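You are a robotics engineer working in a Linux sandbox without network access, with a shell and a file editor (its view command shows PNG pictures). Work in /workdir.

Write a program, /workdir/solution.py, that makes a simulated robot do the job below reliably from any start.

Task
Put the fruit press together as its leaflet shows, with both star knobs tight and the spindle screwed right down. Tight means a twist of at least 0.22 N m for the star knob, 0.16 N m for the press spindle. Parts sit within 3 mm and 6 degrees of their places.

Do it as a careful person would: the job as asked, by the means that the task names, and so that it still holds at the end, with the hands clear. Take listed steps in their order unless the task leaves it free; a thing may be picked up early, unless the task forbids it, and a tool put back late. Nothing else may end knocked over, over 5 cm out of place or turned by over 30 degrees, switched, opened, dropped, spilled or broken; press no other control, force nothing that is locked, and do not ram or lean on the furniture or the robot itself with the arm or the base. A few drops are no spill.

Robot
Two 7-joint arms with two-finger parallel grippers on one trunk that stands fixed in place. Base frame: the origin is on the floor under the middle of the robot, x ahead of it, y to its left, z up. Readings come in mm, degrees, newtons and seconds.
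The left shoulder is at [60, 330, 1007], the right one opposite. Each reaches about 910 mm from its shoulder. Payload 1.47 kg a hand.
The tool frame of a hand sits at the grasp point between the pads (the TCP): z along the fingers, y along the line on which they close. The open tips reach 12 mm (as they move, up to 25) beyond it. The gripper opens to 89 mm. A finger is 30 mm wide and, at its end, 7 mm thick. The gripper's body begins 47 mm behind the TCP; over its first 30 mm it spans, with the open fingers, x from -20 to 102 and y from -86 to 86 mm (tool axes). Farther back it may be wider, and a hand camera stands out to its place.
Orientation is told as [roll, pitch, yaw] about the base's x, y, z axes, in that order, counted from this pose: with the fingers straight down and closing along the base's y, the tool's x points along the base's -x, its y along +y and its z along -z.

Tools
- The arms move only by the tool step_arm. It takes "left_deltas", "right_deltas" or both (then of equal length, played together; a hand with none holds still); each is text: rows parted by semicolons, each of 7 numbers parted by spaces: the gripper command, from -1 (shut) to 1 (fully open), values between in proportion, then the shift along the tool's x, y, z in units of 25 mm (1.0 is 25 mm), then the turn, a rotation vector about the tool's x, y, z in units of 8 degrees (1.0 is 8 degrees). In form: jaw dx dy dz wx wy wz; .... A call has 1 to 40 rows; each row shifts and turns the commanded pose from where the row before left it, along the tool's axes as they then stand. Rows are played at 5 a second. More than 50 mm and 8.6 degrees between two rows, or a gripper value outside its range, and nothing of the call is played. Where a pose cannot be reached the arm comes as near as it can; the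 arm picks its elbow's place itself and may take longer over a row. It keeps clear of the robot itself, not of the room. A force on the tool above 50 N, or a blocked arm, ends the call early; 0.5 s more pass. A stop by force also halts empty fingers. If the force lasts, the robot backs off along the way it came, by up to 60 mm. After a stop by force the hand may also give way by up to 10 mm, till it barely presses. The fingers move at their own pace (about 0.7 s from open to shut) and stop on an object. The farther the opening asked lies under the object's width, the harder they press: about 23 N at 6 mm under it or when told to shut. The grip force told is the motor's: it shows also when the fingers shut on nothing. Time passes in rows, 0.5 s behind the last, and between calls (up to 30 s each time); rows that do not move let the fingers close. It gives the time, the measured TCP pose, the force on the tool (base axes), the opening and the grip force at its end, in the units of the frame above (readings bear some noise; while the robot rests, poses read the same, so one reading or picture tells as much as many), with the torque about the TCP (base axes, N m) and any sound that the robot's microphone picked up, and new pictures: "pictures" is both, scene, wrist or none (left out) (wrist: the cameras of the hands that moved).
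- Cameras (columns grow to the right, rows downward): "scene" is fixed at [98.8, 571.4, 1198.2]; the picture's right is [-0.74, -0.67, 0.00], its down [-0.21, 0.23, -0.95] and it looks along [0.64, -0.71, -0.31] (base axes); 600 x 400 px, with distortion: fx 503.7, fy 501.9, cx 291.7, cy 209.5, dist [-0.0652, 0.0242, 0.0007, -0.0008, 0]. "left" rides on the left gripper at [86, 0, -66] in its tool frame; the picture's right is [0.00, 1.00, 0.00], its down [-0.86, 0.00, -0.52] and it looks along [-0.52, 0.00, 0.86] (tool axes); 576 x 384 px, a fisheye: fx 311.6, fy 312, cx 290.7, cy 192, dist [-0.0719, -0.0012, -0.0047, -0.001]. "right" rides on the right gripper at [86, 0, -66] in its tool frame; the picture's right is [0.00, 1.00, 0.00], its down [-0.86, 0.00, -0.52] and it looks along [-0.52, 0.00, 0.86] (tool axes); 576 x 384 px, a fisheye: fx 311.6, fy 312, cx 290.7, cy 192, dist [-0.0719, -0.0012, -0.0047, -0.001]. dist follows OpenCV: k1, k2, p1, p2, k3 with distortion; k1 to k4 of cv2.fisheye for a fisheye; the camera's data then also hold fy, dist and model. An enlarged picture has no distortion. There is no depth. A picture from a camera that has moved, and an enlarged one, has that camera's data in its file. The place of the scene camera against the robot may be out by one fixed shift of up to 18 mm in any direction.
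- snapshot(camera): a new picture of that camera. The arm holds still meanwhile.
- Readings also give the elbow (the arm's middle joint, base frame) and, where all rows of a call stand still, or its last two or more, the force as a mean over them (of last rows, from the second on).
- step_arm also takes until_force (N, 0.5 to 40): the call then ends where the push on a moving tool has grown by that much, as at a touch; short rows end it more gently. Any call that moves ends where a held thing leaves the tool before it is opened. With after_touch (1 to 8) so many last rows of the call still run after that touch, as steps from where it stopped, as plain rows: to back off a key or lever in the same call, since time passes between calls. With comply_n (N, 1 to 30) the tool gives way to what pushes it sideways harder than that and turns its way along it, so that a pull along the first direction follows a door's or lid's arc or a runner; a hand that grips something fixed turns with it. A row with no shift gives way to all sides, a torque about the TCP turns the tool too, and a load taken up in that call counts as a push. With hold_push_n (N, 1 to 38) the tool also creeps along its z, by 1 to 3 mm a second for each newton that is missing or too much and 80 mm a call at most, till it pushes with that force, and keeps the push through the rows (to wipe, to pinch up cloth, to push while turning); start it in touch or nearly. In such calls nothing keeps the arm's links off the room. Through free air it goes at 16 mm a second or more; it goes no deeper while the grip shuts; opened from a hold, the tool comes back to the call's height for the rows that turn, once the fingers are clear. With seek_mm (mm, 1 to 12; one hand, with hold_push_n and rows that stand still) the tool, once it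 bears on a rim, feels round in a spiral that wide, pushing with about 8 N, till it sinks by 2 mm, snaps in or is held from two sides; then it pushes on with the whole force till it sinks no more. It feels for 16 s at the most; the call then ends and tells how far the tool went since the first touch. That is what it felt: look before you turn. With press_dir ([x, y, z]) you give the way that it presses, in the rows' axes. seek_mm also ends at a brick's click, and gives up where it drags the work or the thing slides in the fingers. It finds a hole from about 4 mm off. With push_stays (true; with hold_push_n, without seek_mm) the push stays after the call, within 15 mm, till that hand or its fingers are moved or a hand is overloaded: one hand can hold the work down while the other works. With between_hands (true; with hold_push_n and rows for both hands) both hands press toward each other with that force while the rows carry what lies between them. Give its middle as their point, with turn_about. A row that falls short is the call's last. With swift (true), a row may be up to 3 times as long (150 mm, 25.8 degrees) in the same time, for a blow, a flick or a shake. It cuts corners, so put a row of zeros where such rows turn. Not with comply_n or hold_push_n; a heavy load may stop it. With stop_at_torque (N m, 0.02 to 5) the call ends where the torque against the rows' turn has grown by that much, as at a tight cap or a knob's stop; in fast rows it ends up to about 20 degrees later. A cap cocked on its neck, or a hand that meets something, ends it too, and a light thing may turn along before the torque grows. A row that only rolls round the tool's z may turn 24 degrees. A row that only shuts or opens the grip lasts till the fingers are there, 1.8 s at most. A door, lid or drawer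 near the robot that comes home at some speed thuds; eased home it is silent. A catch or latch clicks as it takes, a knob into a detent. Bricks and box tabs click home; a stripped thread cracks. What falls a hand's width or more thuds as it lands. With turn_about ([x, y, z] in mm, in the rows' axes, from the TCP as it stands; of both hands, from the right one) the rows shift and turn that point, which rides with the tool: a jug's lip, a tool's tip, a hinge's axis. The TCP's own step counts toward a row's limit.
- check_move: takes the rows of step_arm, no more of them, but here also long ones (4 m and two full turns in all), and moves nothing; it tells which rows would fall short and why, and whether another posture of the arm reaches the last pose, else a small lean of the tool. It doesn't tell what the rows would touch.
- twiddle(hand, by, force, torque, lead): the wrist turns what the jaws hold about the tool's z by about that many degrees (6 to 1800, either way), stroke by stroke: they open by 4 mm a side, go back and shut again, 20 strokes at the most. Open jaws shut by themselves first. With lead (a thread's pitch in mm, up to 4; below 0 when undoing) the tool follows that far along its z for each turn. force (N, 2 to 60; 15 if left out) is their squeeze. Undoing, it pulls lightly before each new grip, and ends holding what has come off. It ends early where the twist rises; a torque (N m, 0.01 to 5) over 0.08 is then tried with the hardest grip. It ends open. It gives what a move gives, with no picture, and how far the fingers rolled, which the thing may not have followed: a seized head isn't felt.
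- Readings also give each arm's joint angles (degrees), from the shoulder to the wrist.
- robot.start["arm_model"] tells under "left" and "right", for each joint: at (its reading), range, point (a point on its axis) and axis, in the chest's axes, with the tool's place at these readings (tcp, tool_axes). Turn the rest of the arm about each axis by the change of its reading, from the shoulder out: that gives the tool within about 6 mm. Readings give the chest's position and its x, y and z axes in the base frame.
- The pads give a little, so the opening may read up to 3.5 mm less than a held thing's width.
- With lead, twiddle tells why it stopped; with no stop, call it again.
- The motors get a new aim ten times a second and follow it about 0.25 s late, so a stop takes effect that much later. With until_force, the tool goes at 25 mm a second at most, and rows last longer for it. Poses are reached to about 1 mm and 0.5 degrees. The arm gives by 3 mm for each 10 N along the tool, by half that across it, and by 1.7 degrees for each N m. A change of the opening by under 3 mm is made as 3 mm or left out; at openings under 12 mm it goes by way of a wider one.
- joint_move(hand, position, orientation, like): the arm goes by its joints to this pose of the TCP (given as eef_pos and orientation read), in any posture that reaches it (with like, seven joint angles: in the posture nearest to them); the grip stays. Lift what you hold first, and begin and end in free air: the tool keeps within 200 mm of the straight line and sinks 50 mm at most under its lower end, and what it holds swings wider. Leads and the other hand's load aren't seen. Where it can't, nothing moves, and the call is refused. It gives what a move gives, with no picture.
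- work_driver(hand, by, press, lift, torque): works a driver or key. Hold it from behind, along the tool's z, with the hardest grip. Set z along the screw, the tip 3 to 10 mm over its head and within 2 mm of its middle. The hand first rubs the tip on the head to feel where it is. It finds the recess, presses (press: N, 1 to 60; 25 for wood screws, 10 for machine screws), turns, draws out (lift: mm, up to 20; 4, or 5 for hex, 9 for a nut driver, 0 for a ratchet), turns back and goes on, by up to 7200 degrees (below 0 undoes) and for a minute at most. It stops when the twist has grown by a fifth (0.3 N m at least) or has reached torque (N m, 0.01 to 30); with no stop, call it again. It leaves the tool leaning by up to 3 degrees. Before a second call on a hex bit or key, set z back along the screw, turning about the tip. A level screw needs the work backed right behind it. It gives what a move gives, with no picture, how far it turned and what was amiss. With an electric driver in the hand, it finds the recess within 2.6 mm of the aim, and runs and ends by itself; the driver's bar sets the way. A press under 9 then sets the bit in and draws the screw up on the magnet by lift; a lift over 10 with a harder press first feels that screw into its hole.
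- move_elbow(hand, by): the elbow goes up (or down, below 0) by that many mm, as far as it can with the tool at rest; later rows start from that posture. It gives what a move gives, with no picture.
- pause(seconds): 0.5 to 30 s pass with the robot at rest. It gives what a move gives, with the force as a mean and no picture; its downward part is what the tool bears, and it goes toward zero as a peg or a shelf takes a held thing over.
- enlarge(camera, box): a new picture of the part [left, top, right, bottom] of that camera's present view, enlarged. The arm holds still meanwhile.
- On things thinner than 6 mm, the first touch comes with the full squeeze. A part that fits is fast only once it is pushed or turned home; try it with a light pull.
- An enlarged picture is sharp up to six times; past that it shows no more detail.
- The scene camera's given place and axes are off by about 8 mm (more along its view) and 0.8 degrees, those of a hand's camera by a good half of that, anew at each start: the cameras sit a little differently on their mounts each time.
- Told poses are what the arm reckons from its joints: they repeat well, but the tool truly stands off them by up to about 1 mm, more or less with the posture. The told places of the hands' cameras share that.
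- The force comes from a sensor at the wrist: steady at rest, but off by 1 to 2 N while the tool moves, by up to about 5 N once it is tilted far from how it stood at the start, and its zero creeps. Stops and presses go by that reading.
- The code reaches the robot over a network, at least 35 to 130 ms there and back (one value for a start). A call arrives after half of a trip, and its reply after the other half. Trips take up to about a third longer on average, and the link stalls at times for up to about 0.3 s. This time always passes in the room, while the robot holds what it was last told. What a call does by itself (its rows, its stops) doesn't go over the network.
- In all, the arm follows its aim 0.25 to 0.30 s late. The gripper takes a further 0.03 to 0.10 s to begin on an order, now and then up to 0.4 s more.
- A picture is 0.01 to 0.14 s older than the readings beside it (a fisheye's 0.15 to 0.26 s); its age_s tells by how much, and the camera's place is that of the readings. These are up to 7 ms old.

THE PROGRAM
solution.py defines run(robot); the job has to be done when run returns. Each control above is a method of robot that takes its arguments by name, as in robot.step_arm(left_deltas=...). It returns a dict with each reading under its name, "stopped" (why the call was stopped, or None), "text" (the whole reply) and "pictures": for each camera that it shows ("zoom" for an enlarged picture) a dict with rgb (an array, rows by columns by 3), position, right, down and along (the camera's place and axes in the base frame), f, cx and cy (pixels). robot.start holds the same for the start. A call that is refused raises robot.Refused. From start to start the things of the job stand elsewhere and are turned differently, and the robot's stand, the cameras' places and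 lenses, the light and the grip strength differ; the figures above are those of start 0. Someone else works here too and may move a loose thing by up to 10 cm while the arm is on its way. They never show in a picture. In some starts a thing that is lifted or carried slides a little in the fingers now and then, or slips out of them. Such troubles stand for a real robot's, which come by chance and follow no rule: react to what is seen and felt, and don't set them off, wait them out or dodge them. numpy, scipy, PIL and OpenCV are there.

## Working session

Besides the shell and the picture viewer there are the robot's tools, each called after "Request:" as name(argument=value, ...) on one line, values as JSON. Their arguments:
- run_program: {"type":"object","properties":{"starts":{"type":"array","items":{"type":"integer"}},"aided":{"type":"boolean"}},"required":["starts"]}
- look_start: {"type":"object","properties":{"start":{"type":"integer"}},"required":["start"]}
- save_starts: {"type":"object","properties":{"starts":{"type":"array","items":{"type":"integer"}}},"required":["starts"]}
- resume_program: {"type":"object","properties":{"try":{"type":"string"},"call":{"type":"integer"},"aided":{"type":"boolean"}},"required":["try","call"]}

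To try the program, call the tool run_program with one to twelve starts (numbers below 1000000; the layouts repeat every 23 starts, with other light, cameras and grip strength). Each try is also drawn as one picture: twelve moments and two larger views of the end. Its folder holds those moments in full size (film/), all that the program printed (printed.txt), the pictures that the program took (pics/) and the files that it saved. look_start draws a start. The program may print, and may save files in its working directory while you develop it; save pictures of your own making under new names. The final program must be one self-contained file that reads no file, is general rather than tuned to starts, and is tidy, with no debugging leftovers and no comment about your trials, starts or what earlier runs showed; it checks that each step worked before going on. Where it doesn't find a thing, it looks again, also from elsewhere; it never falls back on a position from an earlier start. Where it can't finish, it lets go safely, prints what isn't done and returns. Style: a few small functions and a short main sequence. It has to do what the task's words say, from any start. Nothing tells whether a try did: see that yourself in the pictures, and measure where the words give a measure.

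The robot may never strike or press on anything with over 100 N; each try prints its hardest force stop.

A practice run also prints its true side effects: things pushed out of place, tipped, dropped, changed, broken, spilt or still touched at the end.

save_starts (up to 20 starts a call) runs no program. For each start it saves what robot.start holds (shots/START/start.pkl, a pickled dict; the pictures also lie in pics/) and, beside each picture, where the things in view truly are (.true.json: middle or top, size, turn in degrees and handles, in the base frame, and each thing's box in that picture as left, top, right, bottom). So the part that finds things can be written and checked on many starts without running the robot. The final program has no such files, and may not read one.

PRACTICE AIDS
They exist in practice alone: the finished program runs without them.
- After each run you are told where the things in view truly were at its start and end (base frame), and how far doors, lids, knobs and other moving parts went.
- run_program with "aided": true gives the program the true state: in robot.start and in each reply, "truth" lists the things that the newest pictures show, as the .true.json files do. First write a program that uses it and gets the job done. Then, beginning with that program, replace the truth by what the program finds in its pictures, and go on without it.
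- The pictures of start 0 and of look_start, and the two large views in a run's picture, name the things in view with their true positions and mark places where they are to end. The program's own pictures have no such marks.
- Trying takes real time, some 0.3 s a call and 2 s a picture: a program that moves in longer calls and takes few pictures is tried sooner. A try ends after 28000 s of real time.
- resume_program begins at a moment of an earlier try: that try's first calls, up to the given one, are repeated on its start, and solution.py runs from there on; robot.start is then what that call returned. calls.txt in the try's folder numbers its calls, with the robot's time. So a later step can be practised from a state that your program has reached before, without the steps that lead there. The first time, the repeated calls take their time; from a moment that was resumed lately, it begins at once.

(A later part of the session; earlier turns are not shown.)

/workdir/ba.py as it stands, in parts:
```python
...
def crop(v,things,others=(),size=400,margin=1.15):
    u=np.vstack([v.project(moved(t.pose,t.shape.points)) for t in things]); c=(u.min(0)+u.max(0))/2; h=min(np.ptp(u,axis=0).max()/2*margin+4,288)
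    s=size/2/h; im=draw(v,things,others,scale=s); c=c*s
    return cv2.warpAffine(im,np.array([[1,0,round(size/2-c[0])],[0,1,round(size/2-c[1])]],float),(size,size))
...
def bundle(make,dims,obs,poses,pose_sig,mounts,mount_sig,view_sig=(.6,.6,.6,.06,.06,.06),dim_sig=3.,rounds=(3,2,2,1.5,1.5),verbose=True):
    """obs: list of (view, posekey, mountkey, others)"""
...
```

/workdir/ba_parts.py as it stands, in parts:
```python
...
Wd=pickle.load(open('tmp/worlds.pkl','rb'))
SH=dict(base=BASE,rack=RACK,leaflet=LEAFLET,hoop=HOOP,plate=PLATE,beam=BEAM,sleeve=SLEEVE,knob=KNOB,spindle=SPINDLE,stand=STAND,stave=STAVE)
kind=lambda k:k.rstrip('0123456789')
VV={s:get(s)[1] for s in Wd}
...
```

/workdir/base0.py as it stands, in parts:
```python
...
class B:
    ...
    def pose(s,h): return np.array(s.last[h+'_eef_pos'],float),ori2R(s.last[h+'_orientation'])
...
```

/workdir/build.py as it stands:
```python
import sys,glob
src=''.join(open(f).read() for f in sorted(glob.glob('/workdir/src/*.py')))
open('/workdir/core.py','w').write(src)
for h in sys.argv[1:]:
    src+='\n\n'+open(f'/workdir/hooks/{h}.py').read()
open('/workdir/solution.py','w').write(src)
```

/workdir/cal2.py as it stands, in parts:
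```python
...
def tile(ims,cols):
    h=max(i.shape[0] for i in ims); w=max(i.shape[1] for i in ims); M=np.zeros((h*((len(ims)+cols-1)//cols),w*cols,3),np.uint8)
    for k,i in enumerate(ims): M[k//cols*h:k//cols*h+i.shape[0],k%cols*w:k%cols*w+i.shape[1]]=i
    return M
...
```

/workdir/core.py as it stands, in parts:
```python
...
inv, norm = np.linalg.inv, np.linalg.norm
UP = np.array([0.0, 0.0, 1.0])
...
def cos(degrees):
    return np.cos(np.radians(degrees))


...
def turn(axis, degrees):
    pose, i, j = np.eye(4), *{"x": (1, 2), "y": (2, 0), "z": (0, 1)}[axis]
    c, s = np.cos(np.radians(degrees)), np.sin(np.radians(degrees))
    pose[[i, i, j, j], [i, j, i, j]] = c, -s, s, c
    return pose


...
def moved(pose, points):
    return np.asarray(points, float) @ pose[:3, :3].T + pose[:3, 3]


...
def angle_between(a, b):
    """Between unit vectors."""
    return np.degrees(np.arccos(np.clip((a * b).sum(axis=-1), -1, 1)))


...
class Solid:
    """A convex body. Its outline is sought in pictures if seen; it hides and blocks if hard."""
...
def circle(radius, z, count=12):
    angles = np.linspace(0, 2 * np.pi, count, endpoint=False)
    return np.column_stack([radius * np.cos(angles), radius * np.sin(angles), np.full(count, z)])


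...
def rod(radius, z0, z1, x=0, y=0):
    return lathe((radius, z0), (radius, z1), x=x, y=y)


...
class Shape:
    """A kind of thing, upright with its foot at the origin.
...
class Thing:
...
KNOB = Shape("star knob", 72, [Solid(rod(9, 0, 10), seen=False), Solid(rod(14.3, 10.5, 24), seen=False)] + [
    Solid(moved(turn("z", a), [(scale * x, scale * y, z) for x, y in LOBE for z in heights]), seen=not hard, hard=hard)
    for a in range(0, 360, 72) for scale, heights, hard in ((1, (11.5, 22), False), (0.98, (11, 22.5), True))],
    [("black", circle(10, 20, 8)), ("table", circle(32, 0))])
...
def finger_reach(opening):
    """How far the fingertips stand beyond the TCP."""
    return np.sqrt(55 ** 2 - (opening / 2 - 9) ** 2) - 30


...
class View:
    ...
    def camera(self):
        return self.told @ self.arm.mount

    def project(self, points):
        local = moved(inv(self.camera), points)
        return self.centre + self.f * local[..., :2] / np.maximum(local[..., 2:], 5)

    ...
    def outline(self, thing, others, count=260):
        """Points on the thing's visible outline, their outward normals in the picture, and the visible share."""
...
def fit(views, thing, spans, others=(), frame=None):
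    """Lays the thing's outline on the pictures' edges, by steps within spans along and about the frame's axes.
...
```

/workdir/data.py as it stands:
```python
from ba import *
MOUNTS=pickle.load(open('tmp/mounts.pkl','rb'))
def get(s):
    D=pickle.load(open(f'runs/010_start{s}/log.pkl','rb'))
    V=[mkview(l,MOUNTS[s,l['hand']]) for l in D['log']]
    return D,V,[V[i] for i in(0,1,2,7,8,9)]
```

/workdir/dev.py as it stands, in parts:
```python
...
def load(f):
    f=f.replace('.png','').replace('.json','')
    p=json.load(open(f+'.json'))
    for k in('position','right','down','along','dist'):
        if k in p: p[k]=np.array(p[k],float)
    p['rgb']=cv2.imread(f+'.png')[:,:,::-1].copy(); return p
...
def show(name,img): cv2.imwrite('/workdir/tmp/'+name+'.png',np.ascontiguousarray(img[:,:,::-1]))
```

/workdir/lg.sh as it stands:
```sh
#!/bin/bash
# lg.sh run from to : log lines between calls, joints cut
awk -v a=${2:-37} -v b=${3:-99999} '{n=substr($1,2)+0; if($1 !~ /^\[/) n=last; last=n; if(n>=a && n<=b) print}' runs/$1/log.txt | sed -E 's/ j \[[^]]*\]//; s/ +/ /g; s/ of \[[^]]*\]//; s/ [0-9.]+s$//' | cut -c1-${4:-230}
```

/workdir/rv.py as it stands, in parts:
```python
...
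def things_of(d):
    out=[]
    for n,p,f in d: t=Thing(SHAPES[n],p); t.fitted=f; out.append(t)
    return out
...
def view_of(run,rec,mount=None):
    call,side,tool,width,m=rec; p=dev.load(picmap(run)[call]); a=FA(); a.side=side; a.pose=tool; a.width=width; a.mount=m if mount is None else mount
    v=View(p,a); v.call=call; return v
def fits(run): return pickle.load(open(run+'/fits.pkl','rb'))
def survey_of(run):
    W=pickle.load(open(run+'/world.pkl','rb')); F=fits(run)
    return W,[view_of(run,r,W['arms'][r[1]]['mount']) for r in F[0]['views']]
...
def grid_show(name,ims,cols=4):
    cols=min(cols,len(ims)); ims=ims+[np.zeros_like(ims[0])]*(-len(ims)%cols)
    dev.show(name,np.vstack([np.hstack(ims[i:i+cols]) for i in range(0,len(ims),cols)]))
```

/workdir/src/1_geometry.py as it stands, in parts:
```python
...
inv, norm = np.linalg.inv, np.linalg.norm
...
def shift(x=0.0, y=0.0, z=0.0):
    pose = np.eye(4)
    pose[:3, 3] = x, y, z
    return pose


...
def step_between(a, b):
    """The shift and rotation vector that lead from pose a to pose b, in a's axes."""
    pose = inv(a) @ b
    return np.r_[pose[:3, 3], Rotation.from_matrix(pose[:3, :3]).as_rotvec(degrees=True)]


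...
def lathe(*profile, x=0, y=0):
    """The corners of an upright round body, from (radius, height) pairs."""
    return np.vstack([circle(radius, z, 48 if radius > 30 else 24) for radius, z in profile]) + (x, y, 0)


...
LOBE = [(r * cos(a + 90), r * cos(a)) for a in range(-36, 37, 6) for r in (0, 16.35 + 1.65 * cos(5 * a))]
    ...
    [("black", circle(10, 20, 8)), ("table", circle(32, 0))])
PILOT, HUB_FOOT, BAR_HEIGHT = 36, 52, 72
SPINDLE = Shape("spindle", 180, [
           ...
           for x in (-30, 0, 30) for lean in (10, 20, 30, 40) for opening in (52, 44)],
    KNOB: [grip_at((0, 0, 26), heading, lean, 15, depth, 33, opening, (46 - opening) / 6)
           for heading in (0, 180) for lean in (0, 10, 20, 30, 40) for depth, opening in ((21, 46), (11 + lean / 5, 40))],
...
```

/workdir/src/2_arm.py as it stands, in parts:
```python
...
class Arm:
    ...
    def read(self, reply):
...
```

View /workdir/tmp/f.png

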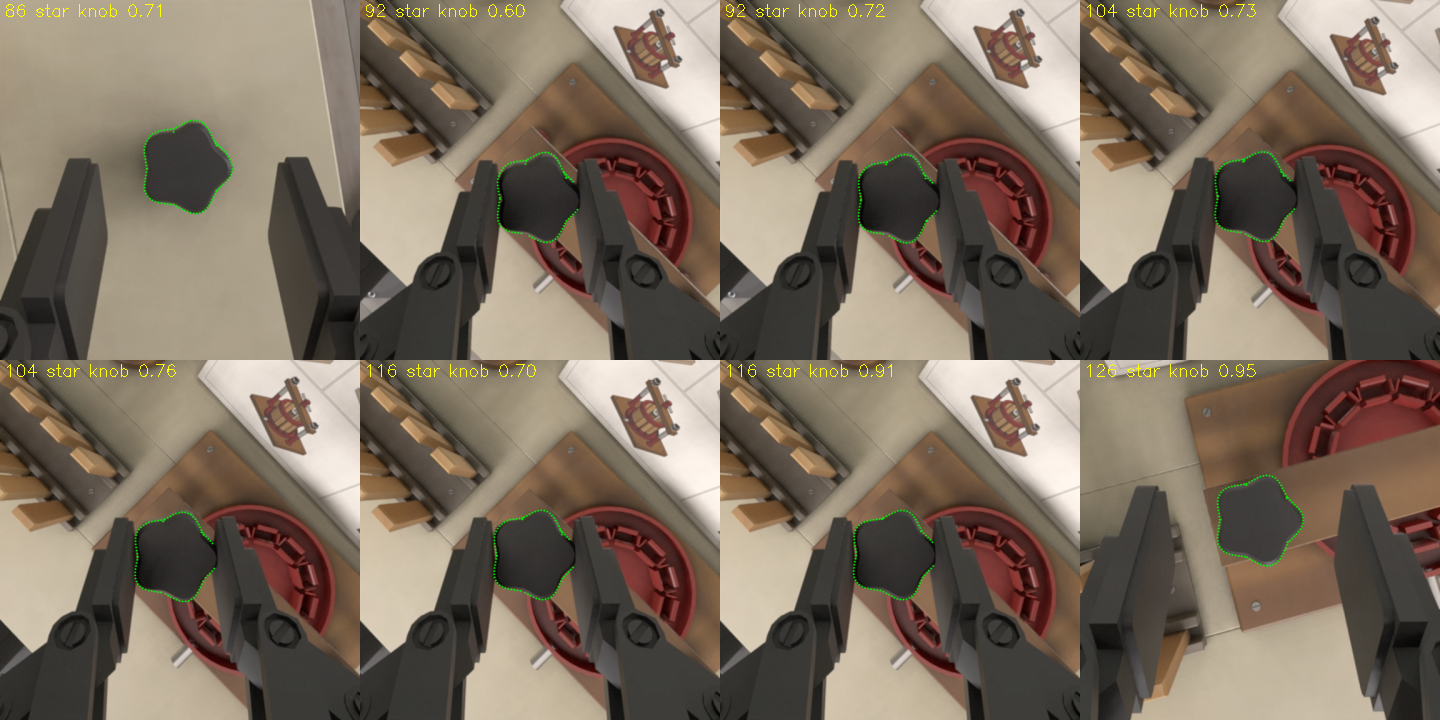

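```bash
cd /workdir && cat ba.py | head -60; cat > t10.py <<'E'
from rv import *
run='runs/013_start0'; ims=[]
F=[f for f in fits(run) if len(f['views'])==1 and f['shape']=='star knob']
for f in F:
    c=f['views'][0][0]
    if (c,f['spans'][0]) in((86,4),(92,1.5),(116,8),(126,2)):
        v=view_of(run,f['views'][0]); t=Thing(KNOB,f['after']); p=v.project(t.middle); h=int(v.f*26/norm(t.middle-v.camera[:3,3]))
        x0,y0=int(p[0])-h,int(p[1])-h; s=400/(2*h)
        im=v.rgb[y0:y0+2*h,x0:x0+2*h].astype(float); im=np.clip(255*(im/255)**.6,0,255).astype(np.uint8)
        im=cv2.resize(im,(400,400),interpolation=cv2.INTER_CUBIC); raw=im.copy()
        pts,_,_=v.outline(t,[])
        for q in (v.project(pts)-(x0,y0)+.5)*s-.5: cv2.circle(im,tuple(int(round(a)) for a in q),1,(0,255,0),-1)
        ims.append(im); print(c,v.rgb.shape,h)
grid_show('f',ims,4)
E
python t10.py
```

```text
"""offline: fits shape dimensions, thing poses and camera mounts to many views"""
from core import *
import pickle, dev, time, scipy.sparse as sp, scipy.sparse.linalg as spl
from cal2 import tile
class FA: pass
def mkview(l,mount=None):
    a=FA(); a.side=l['hand']; a.load=None; Arm.read(a,l['read']); a.mount=np.eye(4) if mount is None else mount; return View(l['pic'],a)
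def draw(v,things,others=(),box=None,scale=1):
    im=np.ascontiguousarray(cv2.resize((255*(v.rgb/255.)**.75).astype(np.uint8),None,fx=scale,fy=scale,interpolation=cv2.INTER_CUBIC))
    for t in things:
        P,N,s=v.outline(t,[o for o in others if o is not t],count=120)
        for u in (v.project(P)+.5)*scale-.5: cv2.circle(im,(int(u[0]*16),int(u[1]*16)),14,(0,255,0),-1,cv2.LINE_AA,4)
    return im
def crop(v,things,others=(),size=400,margin=1.15):
    u=np.vstack([v.project(moved(t.pose,t.shape.points)) for t in things]); c=(u.min(0)+u.max(0))/2; h=min(np.ptp(u,axis=0).max()/2*margin+4,288)
    s=size/2/h; im=draw(v,things,others,scale=s); c=c*s
    return cv2.warpAffine(im,np.array([[1,0,round(size/2-c[0])],[0,1,round(size/2-c[1])]],float),(size,size))
def tagged(v,thing,others,step=3.):
    """outline points as (solid, i, j, t)"""
    out=[]
    for k,s in enumerate(thing.shape.solids):
        if not s.seen: continue
        C=moved(thing.pose,s.corners); U=v.project(C); idx=cv2.convexHull(U.astype(np.float32),returnPoints=False)[:,0]
        acc=0
        for i,j in zip(idx,np.roll(idx,-1)):
            d=U[j]-U[i]; L=norm(d)
            if L<1e-6 or L>3000: continue
            for m in np.arange(-acc%step,L,step): out.append((k,i,j,m/L,d[1]/L,-d[0]/L))
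            acc+=L
    out=np.array(out); P=pts(thing.shape,out); W=moved(thing.pose,P)
    ok=~v.hidden(W,[thing,*others])
    return out[ok]
def pts(shape,tags):
    off=np.cumsum([0]+[len(s.corners) for s in shape.solids]); C=np.vstack([s.corners for s in shape.solids])
    k=off[tags[:,0].astype(int)]; a=C[k+tags[:,1].astype(int)]; b=C[k+tags[:,2].astype(int)]
    return a+tags[:,3:4]*(b-a)
def bundle(make,dims,obs,poses,pose_sig,mounts,mount_sig,view_sig=(.6,.6,.6,.06,.06,.06),dim_sig=3.,rounds=(3,2,2,1.5,1.5),verbose=True):
    """obs: list of (view, posekey, mountkey, others)"""
    names=list(dims); th=np.array([dims[n] for n in names],float); th0=th.copy(); n=len(th)
    pk=list(poses); mk=list(mounts); X=np.zeros(6*(len(pk)+len(mk)+len(obs)))
    sig=np.r_[np.full(n,dim_sig),np.tile(pose_sig,len(pk)),np.tile(mount_sig,len(mk)),np.tile(view_sig,len(obs))]+1e-6
    def state(i):
        v,p,m,_=obs[i]; a=6*pk.index(p); b=6*(len(pk)+mk.index(m)); c=6*(len(pk)+len(mk)+i); return a,b,c
    for reach in rounds:
        shape=make(**dict(zip(names,th))); shapes=[make(**dict(zip(names,th+.1*e))) for e in np.eye(n)]
        rows=[];rhs=[];W=[]
        for i,(v,p,m,others) in enumerate(obs):
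            a,b,c=state(i); T=poses[p]@nudge(X[a:a+6]); v.arm.mount=mounts[m]@nudge(X[b:b+6])@nudge(X[c:c+6])
            tags=tagged(v,Thing(shape,T),others)
            if len(tags)<10: continue
            N=tags[:,4:6]; Lp=pts(shape,tags); P=moved(T,Lp); u=v.project(P)
            off,st=nearest_edges(lambda o:v.edge_strength(P,N,o),reach)
            J=np.zeros((len(P),len(sig)))
            for k in range(n): J[:,k]=10*((v.project(moved(T,pts(shapes[k],tags)))-u)*N).sum(1)
            J[:,n+a:n+a+6]=v.rates(P,N,T); Jc=-v.rates(P,N,v.camera); J[:,n+b:n+b+6]=Jc; J[:,n+c:n+c+6]=Jc
            rows.append(sp.csr_matrix(J)); rhs.append(off); W.append(st**2)
        J=sp.vstack(rows); r=np.concatenate(rhs); W=np.concatenate(W); cur=np.r_[th-th0,X]; d=np.zeros(len(sig))
        for _ in range(6):
            w=W/(1+((r-J@d)/.7)**2)
            H=(J.T@J.multiply(w[:,None])).toarray()+np.diag(1/sig**2); d=np.linalg.solve(H,J.T@(w*r)-cur/sig**2)
86 (576, 576, 3) 101
92 (576, 576, 3) 91
116 (576, 576, 3) 91
126 (576, 576, 3) 97
```

View /workdir/tmp/f.png

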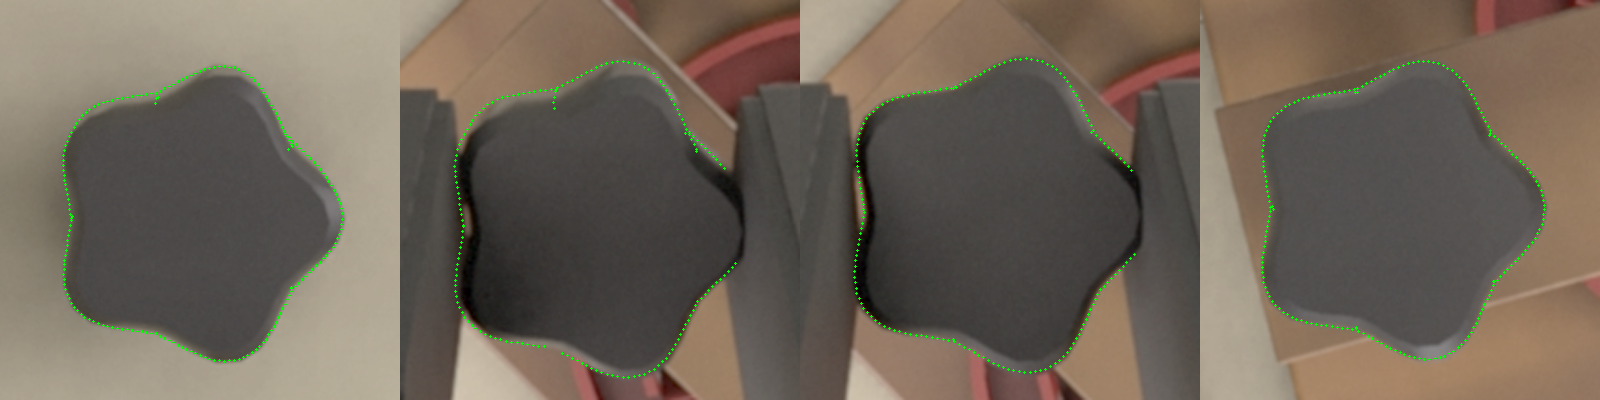

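```bash
cd /workdir && ls; grep -l "bundle" *.py; sed -n 60,80p ba.py; grep -n -i "knob" m*.py b?.py ba?.py 2>/dev/null | cut -c1-260 | head -20; python - <<'E'
import json
for t in json.load(open('shots/0/pics/000_scene.true.json')) if True else []:
    print(str(t)[:230]) if 'stave' not in str(t) else None
E
```

```text
ba.py
ba_base.py
ba_f.py
ba_parts.py
base0.py
base1.py
build.py
cal1.py
cal2.py
cal3.py
core.py
data.py
dev.py
hooks
lg.sh
mont.py
pics
runs
rv.py
shots
solution.py
src
start0
t1.py
t10.py
t2.py
t3.py
t4.py
t5.py
t6.py
t7.py
t8.py
t9.py
t_fit.py
tmp
ba.py
ba_base.py
ba_parts.py
            H=(J.T@J.multiply(w[:,None])).toarray()+np.diag(1/sig**2); d=np.linalg.solve(H,J.T@(w*r)-cur/sig**2)
        th+=d[:n]; X+=d[n:]
        if verbose: print(reach,'med',np.median(abs(r-J@d)).round(2),'inl',(abs(r-J@d)<1).mean().round(2))
    sd=np.sqrt(np.diag(np.linalg.inv(H)))
    if verbose: print({k:f'{t:.2f}±{s:.2f}' for k,t,s in zip(names,th,sd)})
    for i,(v,p,m,_) in enumerate(obs):
        a,b,c=state(i); v.arm.mount=mounts[m]@nudge(X[b:b+6])@nudge(X[c:c+6])
    return (make(**dict(zip(names,th))),{p:poses[p]@nudge(X[6*i:6*i+6]) for i,p in enumerate(pk)},
            {m:mounts[m]@nudge(X[6*(len(pk)+i):][:6]) for i,m in enumerate(mk)},X[6*(len(pk)+len(mk)):].reshape(-1,6))
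time_s
things
```

```bash
cd /workdir && cat ba_parts.py | cut -c1-250; python - <<'E'
import json
for t in json.load(open('shots/0/pics/000_scene.true.json'))['things']:
    print(str(t)[:200]) if 'stave' not in t['name'] else None
E
```

```text
from data import *
import sys,os
LY=shift(z=14)@turn('y',90)@turn('z',90)@shift(z=-67)
if not os.path.exists('tmp/worlds.pkl'):
    Wd={}
    for s in(0,1,3,4,5,6):
        D,V,sv=get(s); o=Overview(sv,740); W={'base':shift(725,D['yc'],740)}
        W['base']=fit(V,Thing(BASE,W['base']),[2,2,0,0,0,.5]).pose
        for nm,sh,rest,n in(('rack',RACK,np.eye(4),1),('leaflet',LEAFLET,np.eye(4),1),('hoop',HOOP,np.eye(4),1),('plate',PLATE,np.eye(4),1),('beam',BEAM,np.eye(4),1),('sleeve',SLEEVE,np.eye(4),2),('knob',KNOB,np.eye(4),2),('spindle',SPINDLE,shift(z=4
            for k,(p,sc) in enumerate(o.candidates(sh,rest,n)):
                W[nm+(str(k) if n>1 else '')]=fit(sv,Thing(sh,p),[6,6,0,0,0,0 if sh.period==15 else 36 if sh is KNOB else 8]).pose
        W['stand']=shift(652,D['yc']-270,740)@turn('z',90)
        for k,t in enumerate(D['truth'][:12]): W[f'stave{k}']=shift(*t['centre'][:2],746)@turn('z',90)
        Wd[s]=W
    pickle.dump(Wd,open('tmp/worlds.pkl','wb'))
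Wd=pickle.load(open('tmp/worlds.pkl','rb'))
SH=dict(base=BASE,rack=RACK,leaflet=LEAFLET,hoop=HOOP,plate=PLATE,beam=BEAM,sleeve=SLEEVE,knob=KNOB,spindle=SPINDLE,stand=STAND,stave=STAVE)
kind=lambda k:k.rstrip('0123456789')
VV={s:get(s)[1] for s in Wd}
L=pickle.load(open('runs/004_start2/log.pkl','rb'))
VV[2]=[mkview(l,MOUNTS[2,'right']) for l in L[:12]]
Wd[2]=dict(base=shift(724.5,-98.8,740),hoop=shift(786,-357,740),beam=shift(545,-53,740)@turn('z',-98),stand=shift(652,-369,740)@turn('z',90))
Wd[2]['knob']=fit(VV[2][7:8],Thing(KNOB,shift(545,-408,740)),[6,6,0,0,0,36]).pose
Wd[2]['spindle']=Overview(VV[2][8:9],740).candidates(SPINDLE,LY,1)[0][0] if 0 else None
c=dev.onz(dev.corrected(L[8]['pic'],step_between(np.eye(4),MOUNTS[2,'right'])),(243,291),754); e=dev.onz(dev.corrected(L[8]['pic'],step_between(np.eye(4),MOUNTS[2,'right'])),(540,365),754)
Wd[2]['spindle']=fit(VV[2][8:9],Thing(SPINDLE,shift(c[0],c[1],740)@turn('z',bearing(c-e))@LY),[4,4,0,0,0,4]).pose
def go(name,make,dims,psig,show=3,**k):
    obs=[];poses={};mounts={}
    for s,W in Wd.items():
        things={k:Thing(SH[kind(k)],p) for k,p in W.items()}
        for key,t in things.items():
            if kind(key)!=name or (name=='stave' and key[-1] not in '05'): continue
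            others=[o for o in things.values() if o is not t]
            for v in VV[s]:
                v.arm.mount=MOUNTS[s,v.arm.side]
                if v.outline(t,others)[2]>.45:
                    import copy; w=copy.copy(v); w.arm=copy.copy(v.arm)
                    obs.append((w,(s,key),(s,v.arm.side),others)); poses[s,key]=t.pose; mounts[s,v.arm.side]=MOUNTS[s,v.arm.side]
    print(name,len(obs))
    shape,poses,_,dv=bundle(make,dims,obs,poses,psig,mounts,[.2,.2,.2,.02,.02,.02],**k)
    obs.sort(key=lambda o:-o[0].f/norm(o[0].camera[:3,3]-poses[o[1]][:3,3])*(1.3-abs(o[0].camera[2,2]))**.5)
    return poses,[crop(o[0],[Thing(shape,poses[o[1]])],o[3],size=300) for o in obs[:show]]
ims=[]
def hoop(ro,h,ri,zi): return Shape('',15,[Solid(rod(ro,0,h),hard=False),disc(ri,zi),*ring(ri+.5,ro-.5,0,h-.3)],spacing=20)
def plate(r,h,rs,hs,rc,hc): return Shape('',15,[Solid(rod(r,.5,h)),Solid(rod(rs,h+.3,hs)),Solid(rod(rc,hs+.3,hc)),disc(rc,hc+.05)],spacing=20)
def sleeve(r,h,rb): return Shape('',15,[Solid(rod(r,0,h)),disc(r,h),disc(rb,h)],spacing=20)
def beam(hx,hy,h,rn,hn,rh,x,r): return Shape('',180,[Solid(slab(hx,hy,.5,h)),Solid(rod(rn,h+.3,hn)),disc(rh,hn),disc(r,h,-x),disc(r,h,x)],spacing=20)
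def stave(a,b,h,c,d): return Shape('',180,[Solid(np.vstack([slab(a,b,0,h-d),slab(a-c,b-c,h-d,h)]))],spacing=20)
def knob(R,rl,rc,z0,z1): return Shape('',72,[Solid(rod(9,0,8),seen=False),Solid(rod(rc,z0,z1)),*(Solid(moved(turn('z',a),rod(rl,z0,z1,y=R))) for a in range(0,360,72)),Solid(rod(rc-.3,z0-.4,z1+.4),seen=False)],spacing=20)
def spindle(z0,rp,z1,z2,rh,z3,zb,rb,lb): return Shape('',180,[Solid(lathe((rp-2,z0),(rp,z0+2),(rp,z1))),Solid(rod(6.3,z1-.5,z2),seen=False),Solid(lathe((rh-2,z2),(rh,z2+2),(rh,z3-2),(rh-2,z3))),*(Solid(moved(shift(z=zb)@turn('y',a),rod(rb,13,lb))) fo
def stand(a,b,h,r,f,fh): return Shape('',180,[Solid(slab(a,b,.3,h)),disc(r,h),Solid(slab(f,b,0,fh))],spacing=20)
def rack(a,b,h,w,hw): return Shape('',180,[Solid(slab(a,b,0,h)),*(Solid(slab(a,w,h,hw)+(0,y,0)) for y in(-36,36))],spacing=20)
def leaflet(w,l,t): return Shape('',360,[Solid(moved(turn('y',t),slab(1,w,2,l)))],spacing=50)
S=[2,2,.01,.01,.01,3]
if __name__=='__main__':
  for a in(('hoop',hoop,dict(ro=71,h=18,ri=55,zi=18),S),('plate',plate,dict(r=53,h=15,rs=15,hs=81,rc=13,hc=85),S),('sleeve',sleeve,dict(r=10.8,h=60,rb=5.7),S),
    ('beam',beam,dict(hx=140,hy=18,h=22,rn=15,hn=28,rh=8.3,x=118,r=4.75),S),('stave',stave,dict(a=12,b=5,h=100,c=1.5,d=3),[1,1,.01,.01,.01,1]),
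    ('knob',knob,dict(R=11.2,rl=6.5,rc=14.5,z0=9,z1=24.5),S),('spindle',spindle,dict(z0=0,rp=5,z1=36,z2=52,rh=14,z3=82,zb=72,rb=4,lb=45),[2,2,2,5,5,8]),
    ('stand',stand,dict(a=20,b=18,h=40,r=7.5,f=32,fh=3),S),('rack',rack,dict(a=118,b=48,h=6,w=12,hw=22),S),('leaflet',leaflet,dict(w=210,l=297,t=40),S)):
    P,i=go(*a,show=2,verbose=True); ims+=i
    if a[0]=='spindle':
        for k,p in P.items(): print(k,p[:3,3],moved(p,(0,0,67)),p[:3,2],p[:3,0])
  dev.show('m',tile(ims,5))
{'name': 'basket hoop', 'centre': [765.0, -576.0, 749.0], 'size': [142.0, 142.0, 18.0], 'yaw': 96.0, 'tilt': 0, 'foot_top_z': [740.0, 758.0], 'box': [366, 217, 419, 240]}
{'name': 'pressing plate', 'centre': [857.0, 110.0, 782.0], 'size': [106.0, 106.0, 85.0], 'yaw': -90.0, 'tilt': 0, 'foot_top_z': [740.0, 825.0], 'handles': [[857.0, 110.0, 808.0]], 'box': [123, 268, 1
{'name': 'press crossbeam', 'centre': [540.0, -156.0, 754.0], 'size': [280.0, 36.0, 28.0], 'yaw': 87.0, 'tilt': 0, 'foot_top_z': [740.0, 768.0], 'box': [316, 279, 425, 350]}
{'name': 'spacer sleeve', 'centre': [614.0, -167.0, 770.0], 'size': [22.0, 21.0, 60.0], 'yaw': 116.0, 'tilt': 0, 'foot_top_z': [740.0, 800.0], 'box': [341, 271, 353, 303]}
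```

```bash
cd /workdir && cat > ba_knob.py <<'E'
from ba_parts import *
import ba_parts, rv, copy
def knob(r0,a,b,z0,z1,s,z2):
    L=[(r*cos(t+90),r*cos(t)) for t in range(-36,37,6) for r in(0,r0+a*cos(5*t)+b*cos(10*t))]
    return Shape('',72,[Solid(rod(9,0,10),seen=False),Solid(rod(r0-a+b-.5,z0-.3,z1+.3),seen=False)]+[
      Solid(moved(turn('z',t),[(k*sc*x,k*sc*y,z+dz) for x,y in L for sc,z,dz in((1,z0,-e),(1,z1,e),(s,z2,e))]),seen=not hard,hard=hard) for t in range(0,360,72) for k,e,hard in((1,0,False),(.98,.5,True))],spacing=20)
obs=[];poses={};mounts={}
for s,W in Wd.items():
    things={k:Thing(SH[kind(k)],p) for k,p in W.items()}
    for key,t in things.items():
        if kind(key)!='knob': continue
        others=[o for o in things.values() if o is not t]
        vs=[]
        for v in VV[s]:
            v.arm.mount=MOUNTS[s,v.arm.side]
            if v.outline(t,others)[2]>.6: vs.append(v)
        t.pose=fit(vs,t,[3,3,0,0,0,36],others).pose
        for v in vs:
            w=copy.copy(v); w.arm=copy.copy(v.arm); obs.append((w,(s,key),(s,v.arm.side),others)); poses[s,key]=t.pose; mounts[s,v.arm.side]=MOUNTS[s,v.arm.side]
for run,cs in(('runs/013_start0',(86,92,203)),('runs/013_start7',range(999))):
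  for f in rv.fits(run):
    if len(f['views'])==1 and f['shape']=='star knob' and f['views'][0][0] in cs and f['spans'][0] in(4,1.5):
        v=rv.view_of(run,f['views'][0]); k=run,v.call; obs.append((v,k,k,[])); poses[k]=f['after']; mounts[k]=v.arm.mount
print(len(obs))
shape,poses,_,dv=bundle(knob,dict(r0=16.2,a=1.75,b=0,z0=13,z1=22,s=.9,z2=25),obs,poses,[2,2,.2,.1,.1,3],mounts,[.2,.2,.2,.02,.02,.02],rounds=(3,3,2,2,2,1.5,1.5))
def ang(o): 
    d=o[0].camera[:3,3]-poses[o[1]][:3,3]; return angle_between(d/norm(d),UP),o[0].f/norm(d)
obs.sort(key=lambda o:-ang(o)[1]*(1+ang(o)[0]/20))
print([np.round(ang(o),1) for o in obs[:10]])
dev.show('f',tile([crop(o[0],[Thing(shape,poses[o[1]])],o[3],size=300) for o in obs[:10]],5))
E
python ba_knob.py 2>&1 | tail -12
```

```text
77
3 med 0.57 inl 0.64
3 med 0.52 inl 0.67
2 med 0.49 inl 0.68
2 med 0.5 inl 0.68
2 med 0.5 inl 0.69
1.5 med 0.49 inl 0.69
1.5 med 0.49 inl 0.68
{'r0': '16.00±0.04', 'a': '1.83±0.02', 'b': '0.01±0.02', 'z0': '11.55±0.26', 'z1': '22.80±0.27', 's': '0.89±0.03', 'z2': '25.21±0.67'}
[array([6.9, 6.2]), array([23.3,  3.8]), array([14.8,  3.2]), array([10.2,  3.7]), array([9.4, 3.8]), array([42.7,  0.8]), array([47.1,  0.7]), array([37.3,  0.9]), array([44.3,  0.8]), array([36.5,  0.8])]
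```

View /workdir/tmp/f.png

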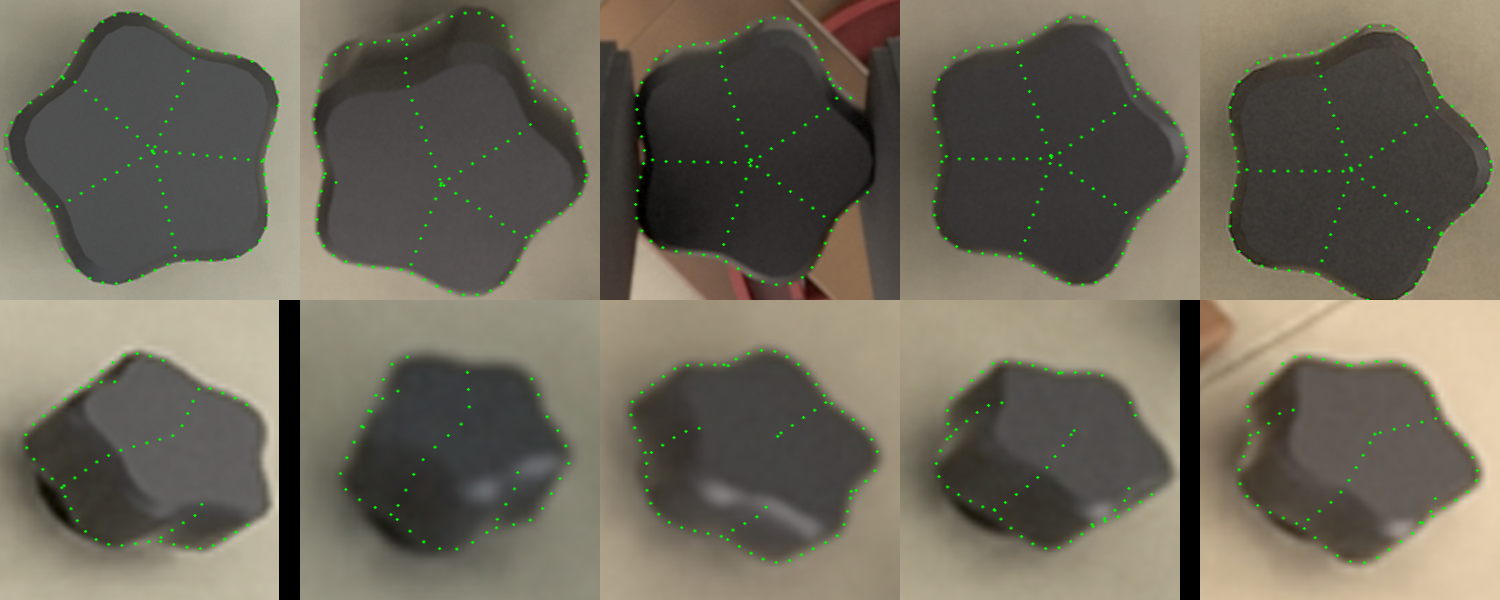

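```bash
cd /workdir && python - <<'E'
import re
p='src/1_geometry.py'; s=open(p).read()
a=s.index('LOBE = '); b=s.index('PILOT, HUB_FOOT')
s=s[:a]+'''LOBE = [(r * cos(a + 90), r * cos(a)) for a in range(-36, 37, 6) for r in (0, 16 + 1.83 * cos(5 * a))]
KNOB = Shape("star knob", 72, [Solid(lathe((11, 0), (13.9, 10), (13.9, 23.3), (12.2, 25.8)), seen=False)] + [
    Solid(moved(turn("z", a), [(scale * x, scale * y, z) for x, y in LOBE for scale, z in profile]), not hard, hard)
    for a in range(0, 360, 72)
    for profile, hard in ((((1, 11.5), (1, 22.8), (0.89, 25.2)), False), (((0.98, 11), (0.98, 23), (0.87, 25.6)), True))],
    [("black", circle(10, 20, 8)), ("table", circle(32, 0))])
'''+s[b:]
open(p,'w').write(s)
E
python build.py spy full; cat > t10.py <<'E'
from rv import *
for run in('runs/013_start0','runs/013_start7'):
  first=None
  for f in fits(run):
    if len(f['views'])==1 and f['shape']=='star knob':
        v=view_of(run,f['views'][0]); t=Thing(KNOB,f['before'])
        if f['frame'] is not None:
            if first is None: first=inv(f['frame'])@f['before']
            t.pose=f['frame']@first
        m=fit([v],t,f['spans'],things_of(f['others']),f['frame']); F=shift(*t.middle) if f['frame'] is None else f['frame']
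        print(v.call,f['spans'],'%.2f -> %.2f'%(f['score'],m.score),step_between(F,m.pose@inv(t.pose)@F).round(1),m.pose[:3,3].round(1))
E
python t10.py; ./lg.sh 013_start7 40 100 150 | grep -v "^\[[0-9]*\] [rl] \|File\|^ " | head -40
```

```text
86 (4, 4, 0, 0, 0, 5) 0.71 -> 0.77 [-2.1  0.6  0.   0.   0.   0.1] [ 543.7 -424.   739.8]
92 (1.5, 0.8, 1, 1, 1.5, 1) 0.60 -> 0.56 [ 0.   0.7 -0.1 -0.4  0.   0.1] [726.6 -82.5 947.6]
92 (8, 0.8, 12, 1, 12, 1) 0.72 -> 0.60 [ 1.   0.7 -1.1 -0.3  0.4  0. ] [727.  -82.1 949. ]
104 (1.5, 0.8, 1, 1, 1.5, 1) 0.73 -> 0.47 [ 0.   0.7 -0.  -0.4  0.   0. ] [726.4 -81.3 951.1]
104 (8, 0.8, 12, 1, 12, 1) 0.76 -> 0.47 [-0.2  0.7 -0.3 -0.3  1.5  0. ] [726.8 -80.9 951.5]
116 (1.5, 0.8, 1, 1, 1.5, 1) 0.70 -> 0.48 [ 0.1  0.6  0.1 -0.3 -0.  -0. ] [726.6 -79.9 949.8]
116 (8, 0.8, 12, 1, 12, 1) 0.91 -> 0.66 [ 0.5  0.8  0.9 -0.4 -4.4  0. ] [725.5 -81.2 948.6]
126 (2, 2, 10, 1.5, 1.5, 4) 0.95 -> 0.90 [-0.1 -0.5  0.2  0.  -0.1  0.5] [725.7 -82.7 931. ]
203 (4, 4, 0, 0, 0, 5) 0.73 -> 0.72 [-0.7 -0.9  0.   0.   0.  -0.5] [ 714.2 -423.2  739.8]
84 (4, 4, 0, 0, 0, 5) 0.79 -> 0.84 [-0.3  1.   0.   0.   0.   0. ] [ 581.8 -351.1  739.5]
[44] fit sleeve pics 44 1 at [724.6 -269.1 945.1] step [0.1 0.1 -0.0 -0.0 -0.1 0.0] score 0.80 share 1.00
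[44] truth-fit [-172.5 356.1 -205.1] tilt 0 vs 0.2 yaw -67.0
[44] fit sleeve pics 44 1 at [724.6 -269.1 945.4] step [0.4 0.1 -0.3 0.0 -0.3 0.0] score 0.80 share 1.00
[44] truth-fit [-172.5 356.0 -205.4] tilt 0 vs 0.2 yaw -67.0
[45] fit base pics 45 1 at [724.9 -151.2 739.5] step [0.3 -0.5 0.0 0.0 0.0 -0.0] score 0.98 share 0.61
[51] fit sleeve pics 51 1 at [724.9 -268.9 840.4] step [0.3 -0.2 0.9 -0.1 0.0 0.0] score 0.94 share 0.85
[51] truth-fit [-172.9 355.8 -100.4] tilt 0 vs 0.1 yaw -67.0
[51] DONE sleeve
[51] PUT_IN sleeve [724.6 -32.7 839.5] real 177
[51] TAKE sleeve r w22 lean30 corner(-12 0 32) take(552 87 h0 c0.8) put(725 -33 839 h0 c0.7) total 1.7
[53] fit sleeve pics 53 1 at [552.4 86.2 739.5] step [0.0 -0.5 0.0 0.0 0.0 0.0] score 0.94 share 1.00
[53] truth-fit [-0.4 0.8 0.5] tilt 0 vs 0.0 yaw -52.0
[59] fit sleeve pics 59 1 at [724.7 -33.3 946.1] step [0.5 0.4 0.4 0.1 -0.3 0.2] score 0.91 share 0.95
[59] truth-fit [0.2 0.4 -0.1] tilt 0 vs 0.2 yaw -51.9
[59] fit sleeve pics 59 1 at [724.5 -33.3 945.8] step [0.3 0.4 0.5 0.1 -0.5 0.2] score 0.91 share 0.95
[59] truth-fit [0.3 0.4 0.2] tilt 0 vs 0.4 yaw -51.9
[60] fit base pics 60 1 at [724.6 -150.6 739.5] step [-0.0 0.1 0.0 0.0 0.0 0.0] score 0.97 share 0.59
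[66] fit sleeve pics 66 1 at [724.3 -32.9 840.9] step [-0.3 -0.2 1.4 -0.0 0.0 0.0] score 0.96 share 0.94
[66] truth-fit [0.7 -0.1 -0.9] tilt 0 vs 0.1 yaw -52.0
[66] DONE sleeve
[66] PUT_IN crossbeam [724.6 -150.7 899.5] real 228
[66] TAKE crossbeam r w36 lean30 corner(-11 0 4) take(540 -145 h99 c2.2) put(725 -151 899 h90 c1.9) total 4.3
[68] fit crossbeam pics 68 1 at [540.2 -145.9 739.5] step [0.6 -0.4 0.0 0.0 0.0 0.1] score 0.97 share 0.88
[68] truth-fit [-0.2 0.9 0.3] tilt 0 vs 0.0 yaw -0.2
[74] fit crossbeam pics 74 1 at [725.7 -150.9 946.2] step [0.1 -0.2 -0.0 0.2 0.1 -0.1] score 0.90 share 0.71
[74] truth-fit [0.2 1.0 0.5] tilt 1 vs 0.5 yaw -0.0
[74] fit crossbeam pics 74 1 at [725.7 -150.8 946.4] step [0.3 -0.2 -0.1 0.2 0.0 -0.1] score 0.91 share 0.71
[74] truth-fit [0.2 0.9 0.3] tilt 1 vs 0.5 yaw -0.0
[75] fit base pics 75 1 at [725.1 -151.2 739.5] step [0.4 -0.5 0.0 0.0 0.0 -0.0] score 0.98 share 0.38
[82] fit crossbeam pics 82 1 at [725.1 -152.1 899.9] step [0.4 -1.3 0.4 -0.3 0.0 -0.3] score 0.95 share 0.84
[82] truth-fit [-0.1 1.0 -0.2] tilt 0 vs 0.3 yaw 0.3
[82] DONE crossbeam
[82] PUT_IN star knob [724.6 -32.7 930.5] real 336
[82] TAKE star knob r w33 lean30 corner(11 -0 5) take(582 -352 h-69 c1.8) put(725 -33 930 h60 c0.5) total 2.4
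[84] fit star knob pics 84 1 at [581.9 -351.1 739.5] step [-0.2 0.9 0.0 0.0 0.0 0.1] score 0.79 share 1.00
[88] Traceback (most recent call last):
<run_path>.Trouble: no clear way for the right arm

[88] END real 357
```

```bash
cd /workdir && sed -i 's/KNOB: \[grip_at((0, 0, 26), heading/KNOB: [grip_at((0, 1.2, 26), heading/' src/1_geometry.py && python build.py spy full && sed -i "s/first=inv(f\['frame'\])@f\['before'\]/first=inv(f['frame'])@f['before']@shift(y=-1.2)/" t10.py && python t10.py | sed -n 2,7p; cat > t11.py <<'E'
from rv import *
run='runs/013_start0'; ims=[]; first=None
for f in fits(run):
    if len(f['views'])==1 and f['shape']=='star knob' and f['spans'][0] in(1.5,4):
        v=view_of(run,f['views'][0]); t=Thing(KNOB,f['before'])
        if f['frame'] is not None:
            if first is None: first=inv(f['frame'])@f['before']@shift(y=-1.2)
            t.pose=f['frame']@first
        t.pose=fit([v],t,f['spans'],things_of(f['others']),f['frame']).pose
        ims.append(crop(v,[t],size=380))
grid_show('f',ims[:4],4)
E
python t11.py
```

```text
92 (1.5, 0.8, 1, 1, 1.5, 1) 0.60 -> 0.29 [ 0.3  0.2  0.2 -0.1  0.1  0. ] [725.5 -80.9 947.5]
92 (8, 0.8, 12, 1, 12, 1) 0.72 -> 0.36 [-2.5  0.1  3.2 -0.  -3.3  0. ] [723.4 -82.9 943. ]
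104 (1.5, 0.8, 1, 1, 1.5, 1) 0.73 -> 0.22 [ 0.3  0.2  0.2 -0.1  0.1  0. ] [725.4 -79.6 951. ]
104 (8, 0.8, 12, 1, 12, 1) 0.76 -> 0.28 [-1.   0.2  2.  -0.1 -1.4  0. ] [724.7 -80.3 948.6]
116 (1.5, 0.8, 1, 1, 1.5, 1) 0.70 -> 0.24 [-0.7  0.3 -0.3 -0.1 -0.3  0. ] [724.6 -79.5 949.7]
116 (8, 0.8, 12, 1, 12, 1) 0.91 -> 0.34 [-3.6  0.4  3.9 -0.3 -2.5  0. ] [723.8 -80.5 944.1]
```

View /workdir/tmp/f.png

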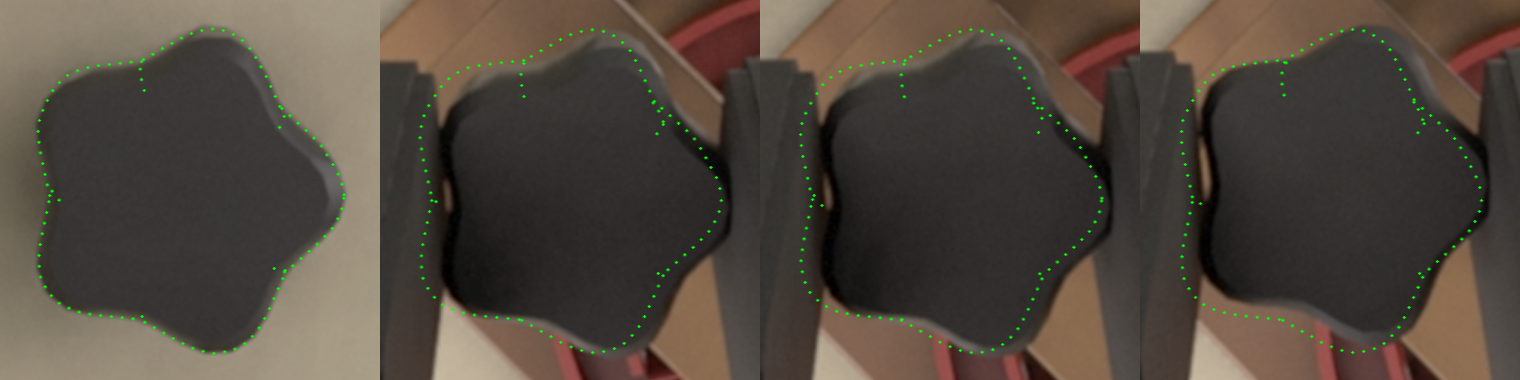

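```bash
cd /workdir && cat > t11.py <<'E'
from rv import *
ims=[]
for run in('runs/013_start0','runs/013_start7'):
  W,V=survey_of(run)
  for v in(V[1],V[5]):
    T=v.hand.pose; c=v.project(moved(T,(15,0,10))); h=70; s=400/2/h
    im=cv2.warpAffine((255*(v.rgb/255.)**.6).astype(np.uint8),np.array([[s,0,200-s*c[0]],[0,s,200-s*c[1]]]),(400,400),flags=cv2.INTER_CUBIC)
    z=finger_reach(0)
    for p in [(x,y,zz) for x in(15,-15) for y in(-7,0,7) for zz in(z,z-12)]:
        u=(v.project(moved(T,p))-c)*s+200; cv2.circle(im,(int(u[0]),int(u[1])),2,(0,255,0) if p[0]>0 else (255,0,0),-1)
    ims.append(im); print(v.arm.width,v.f,z)
grid_show('f',ims,4)
E
python t11.py
```

```text
0.0 300.9 24.258639865002145
0.0 300.9 24.258639865002145
0.0 300.9 24.258639865002145
0.0 300.9 24.258639865002145
```

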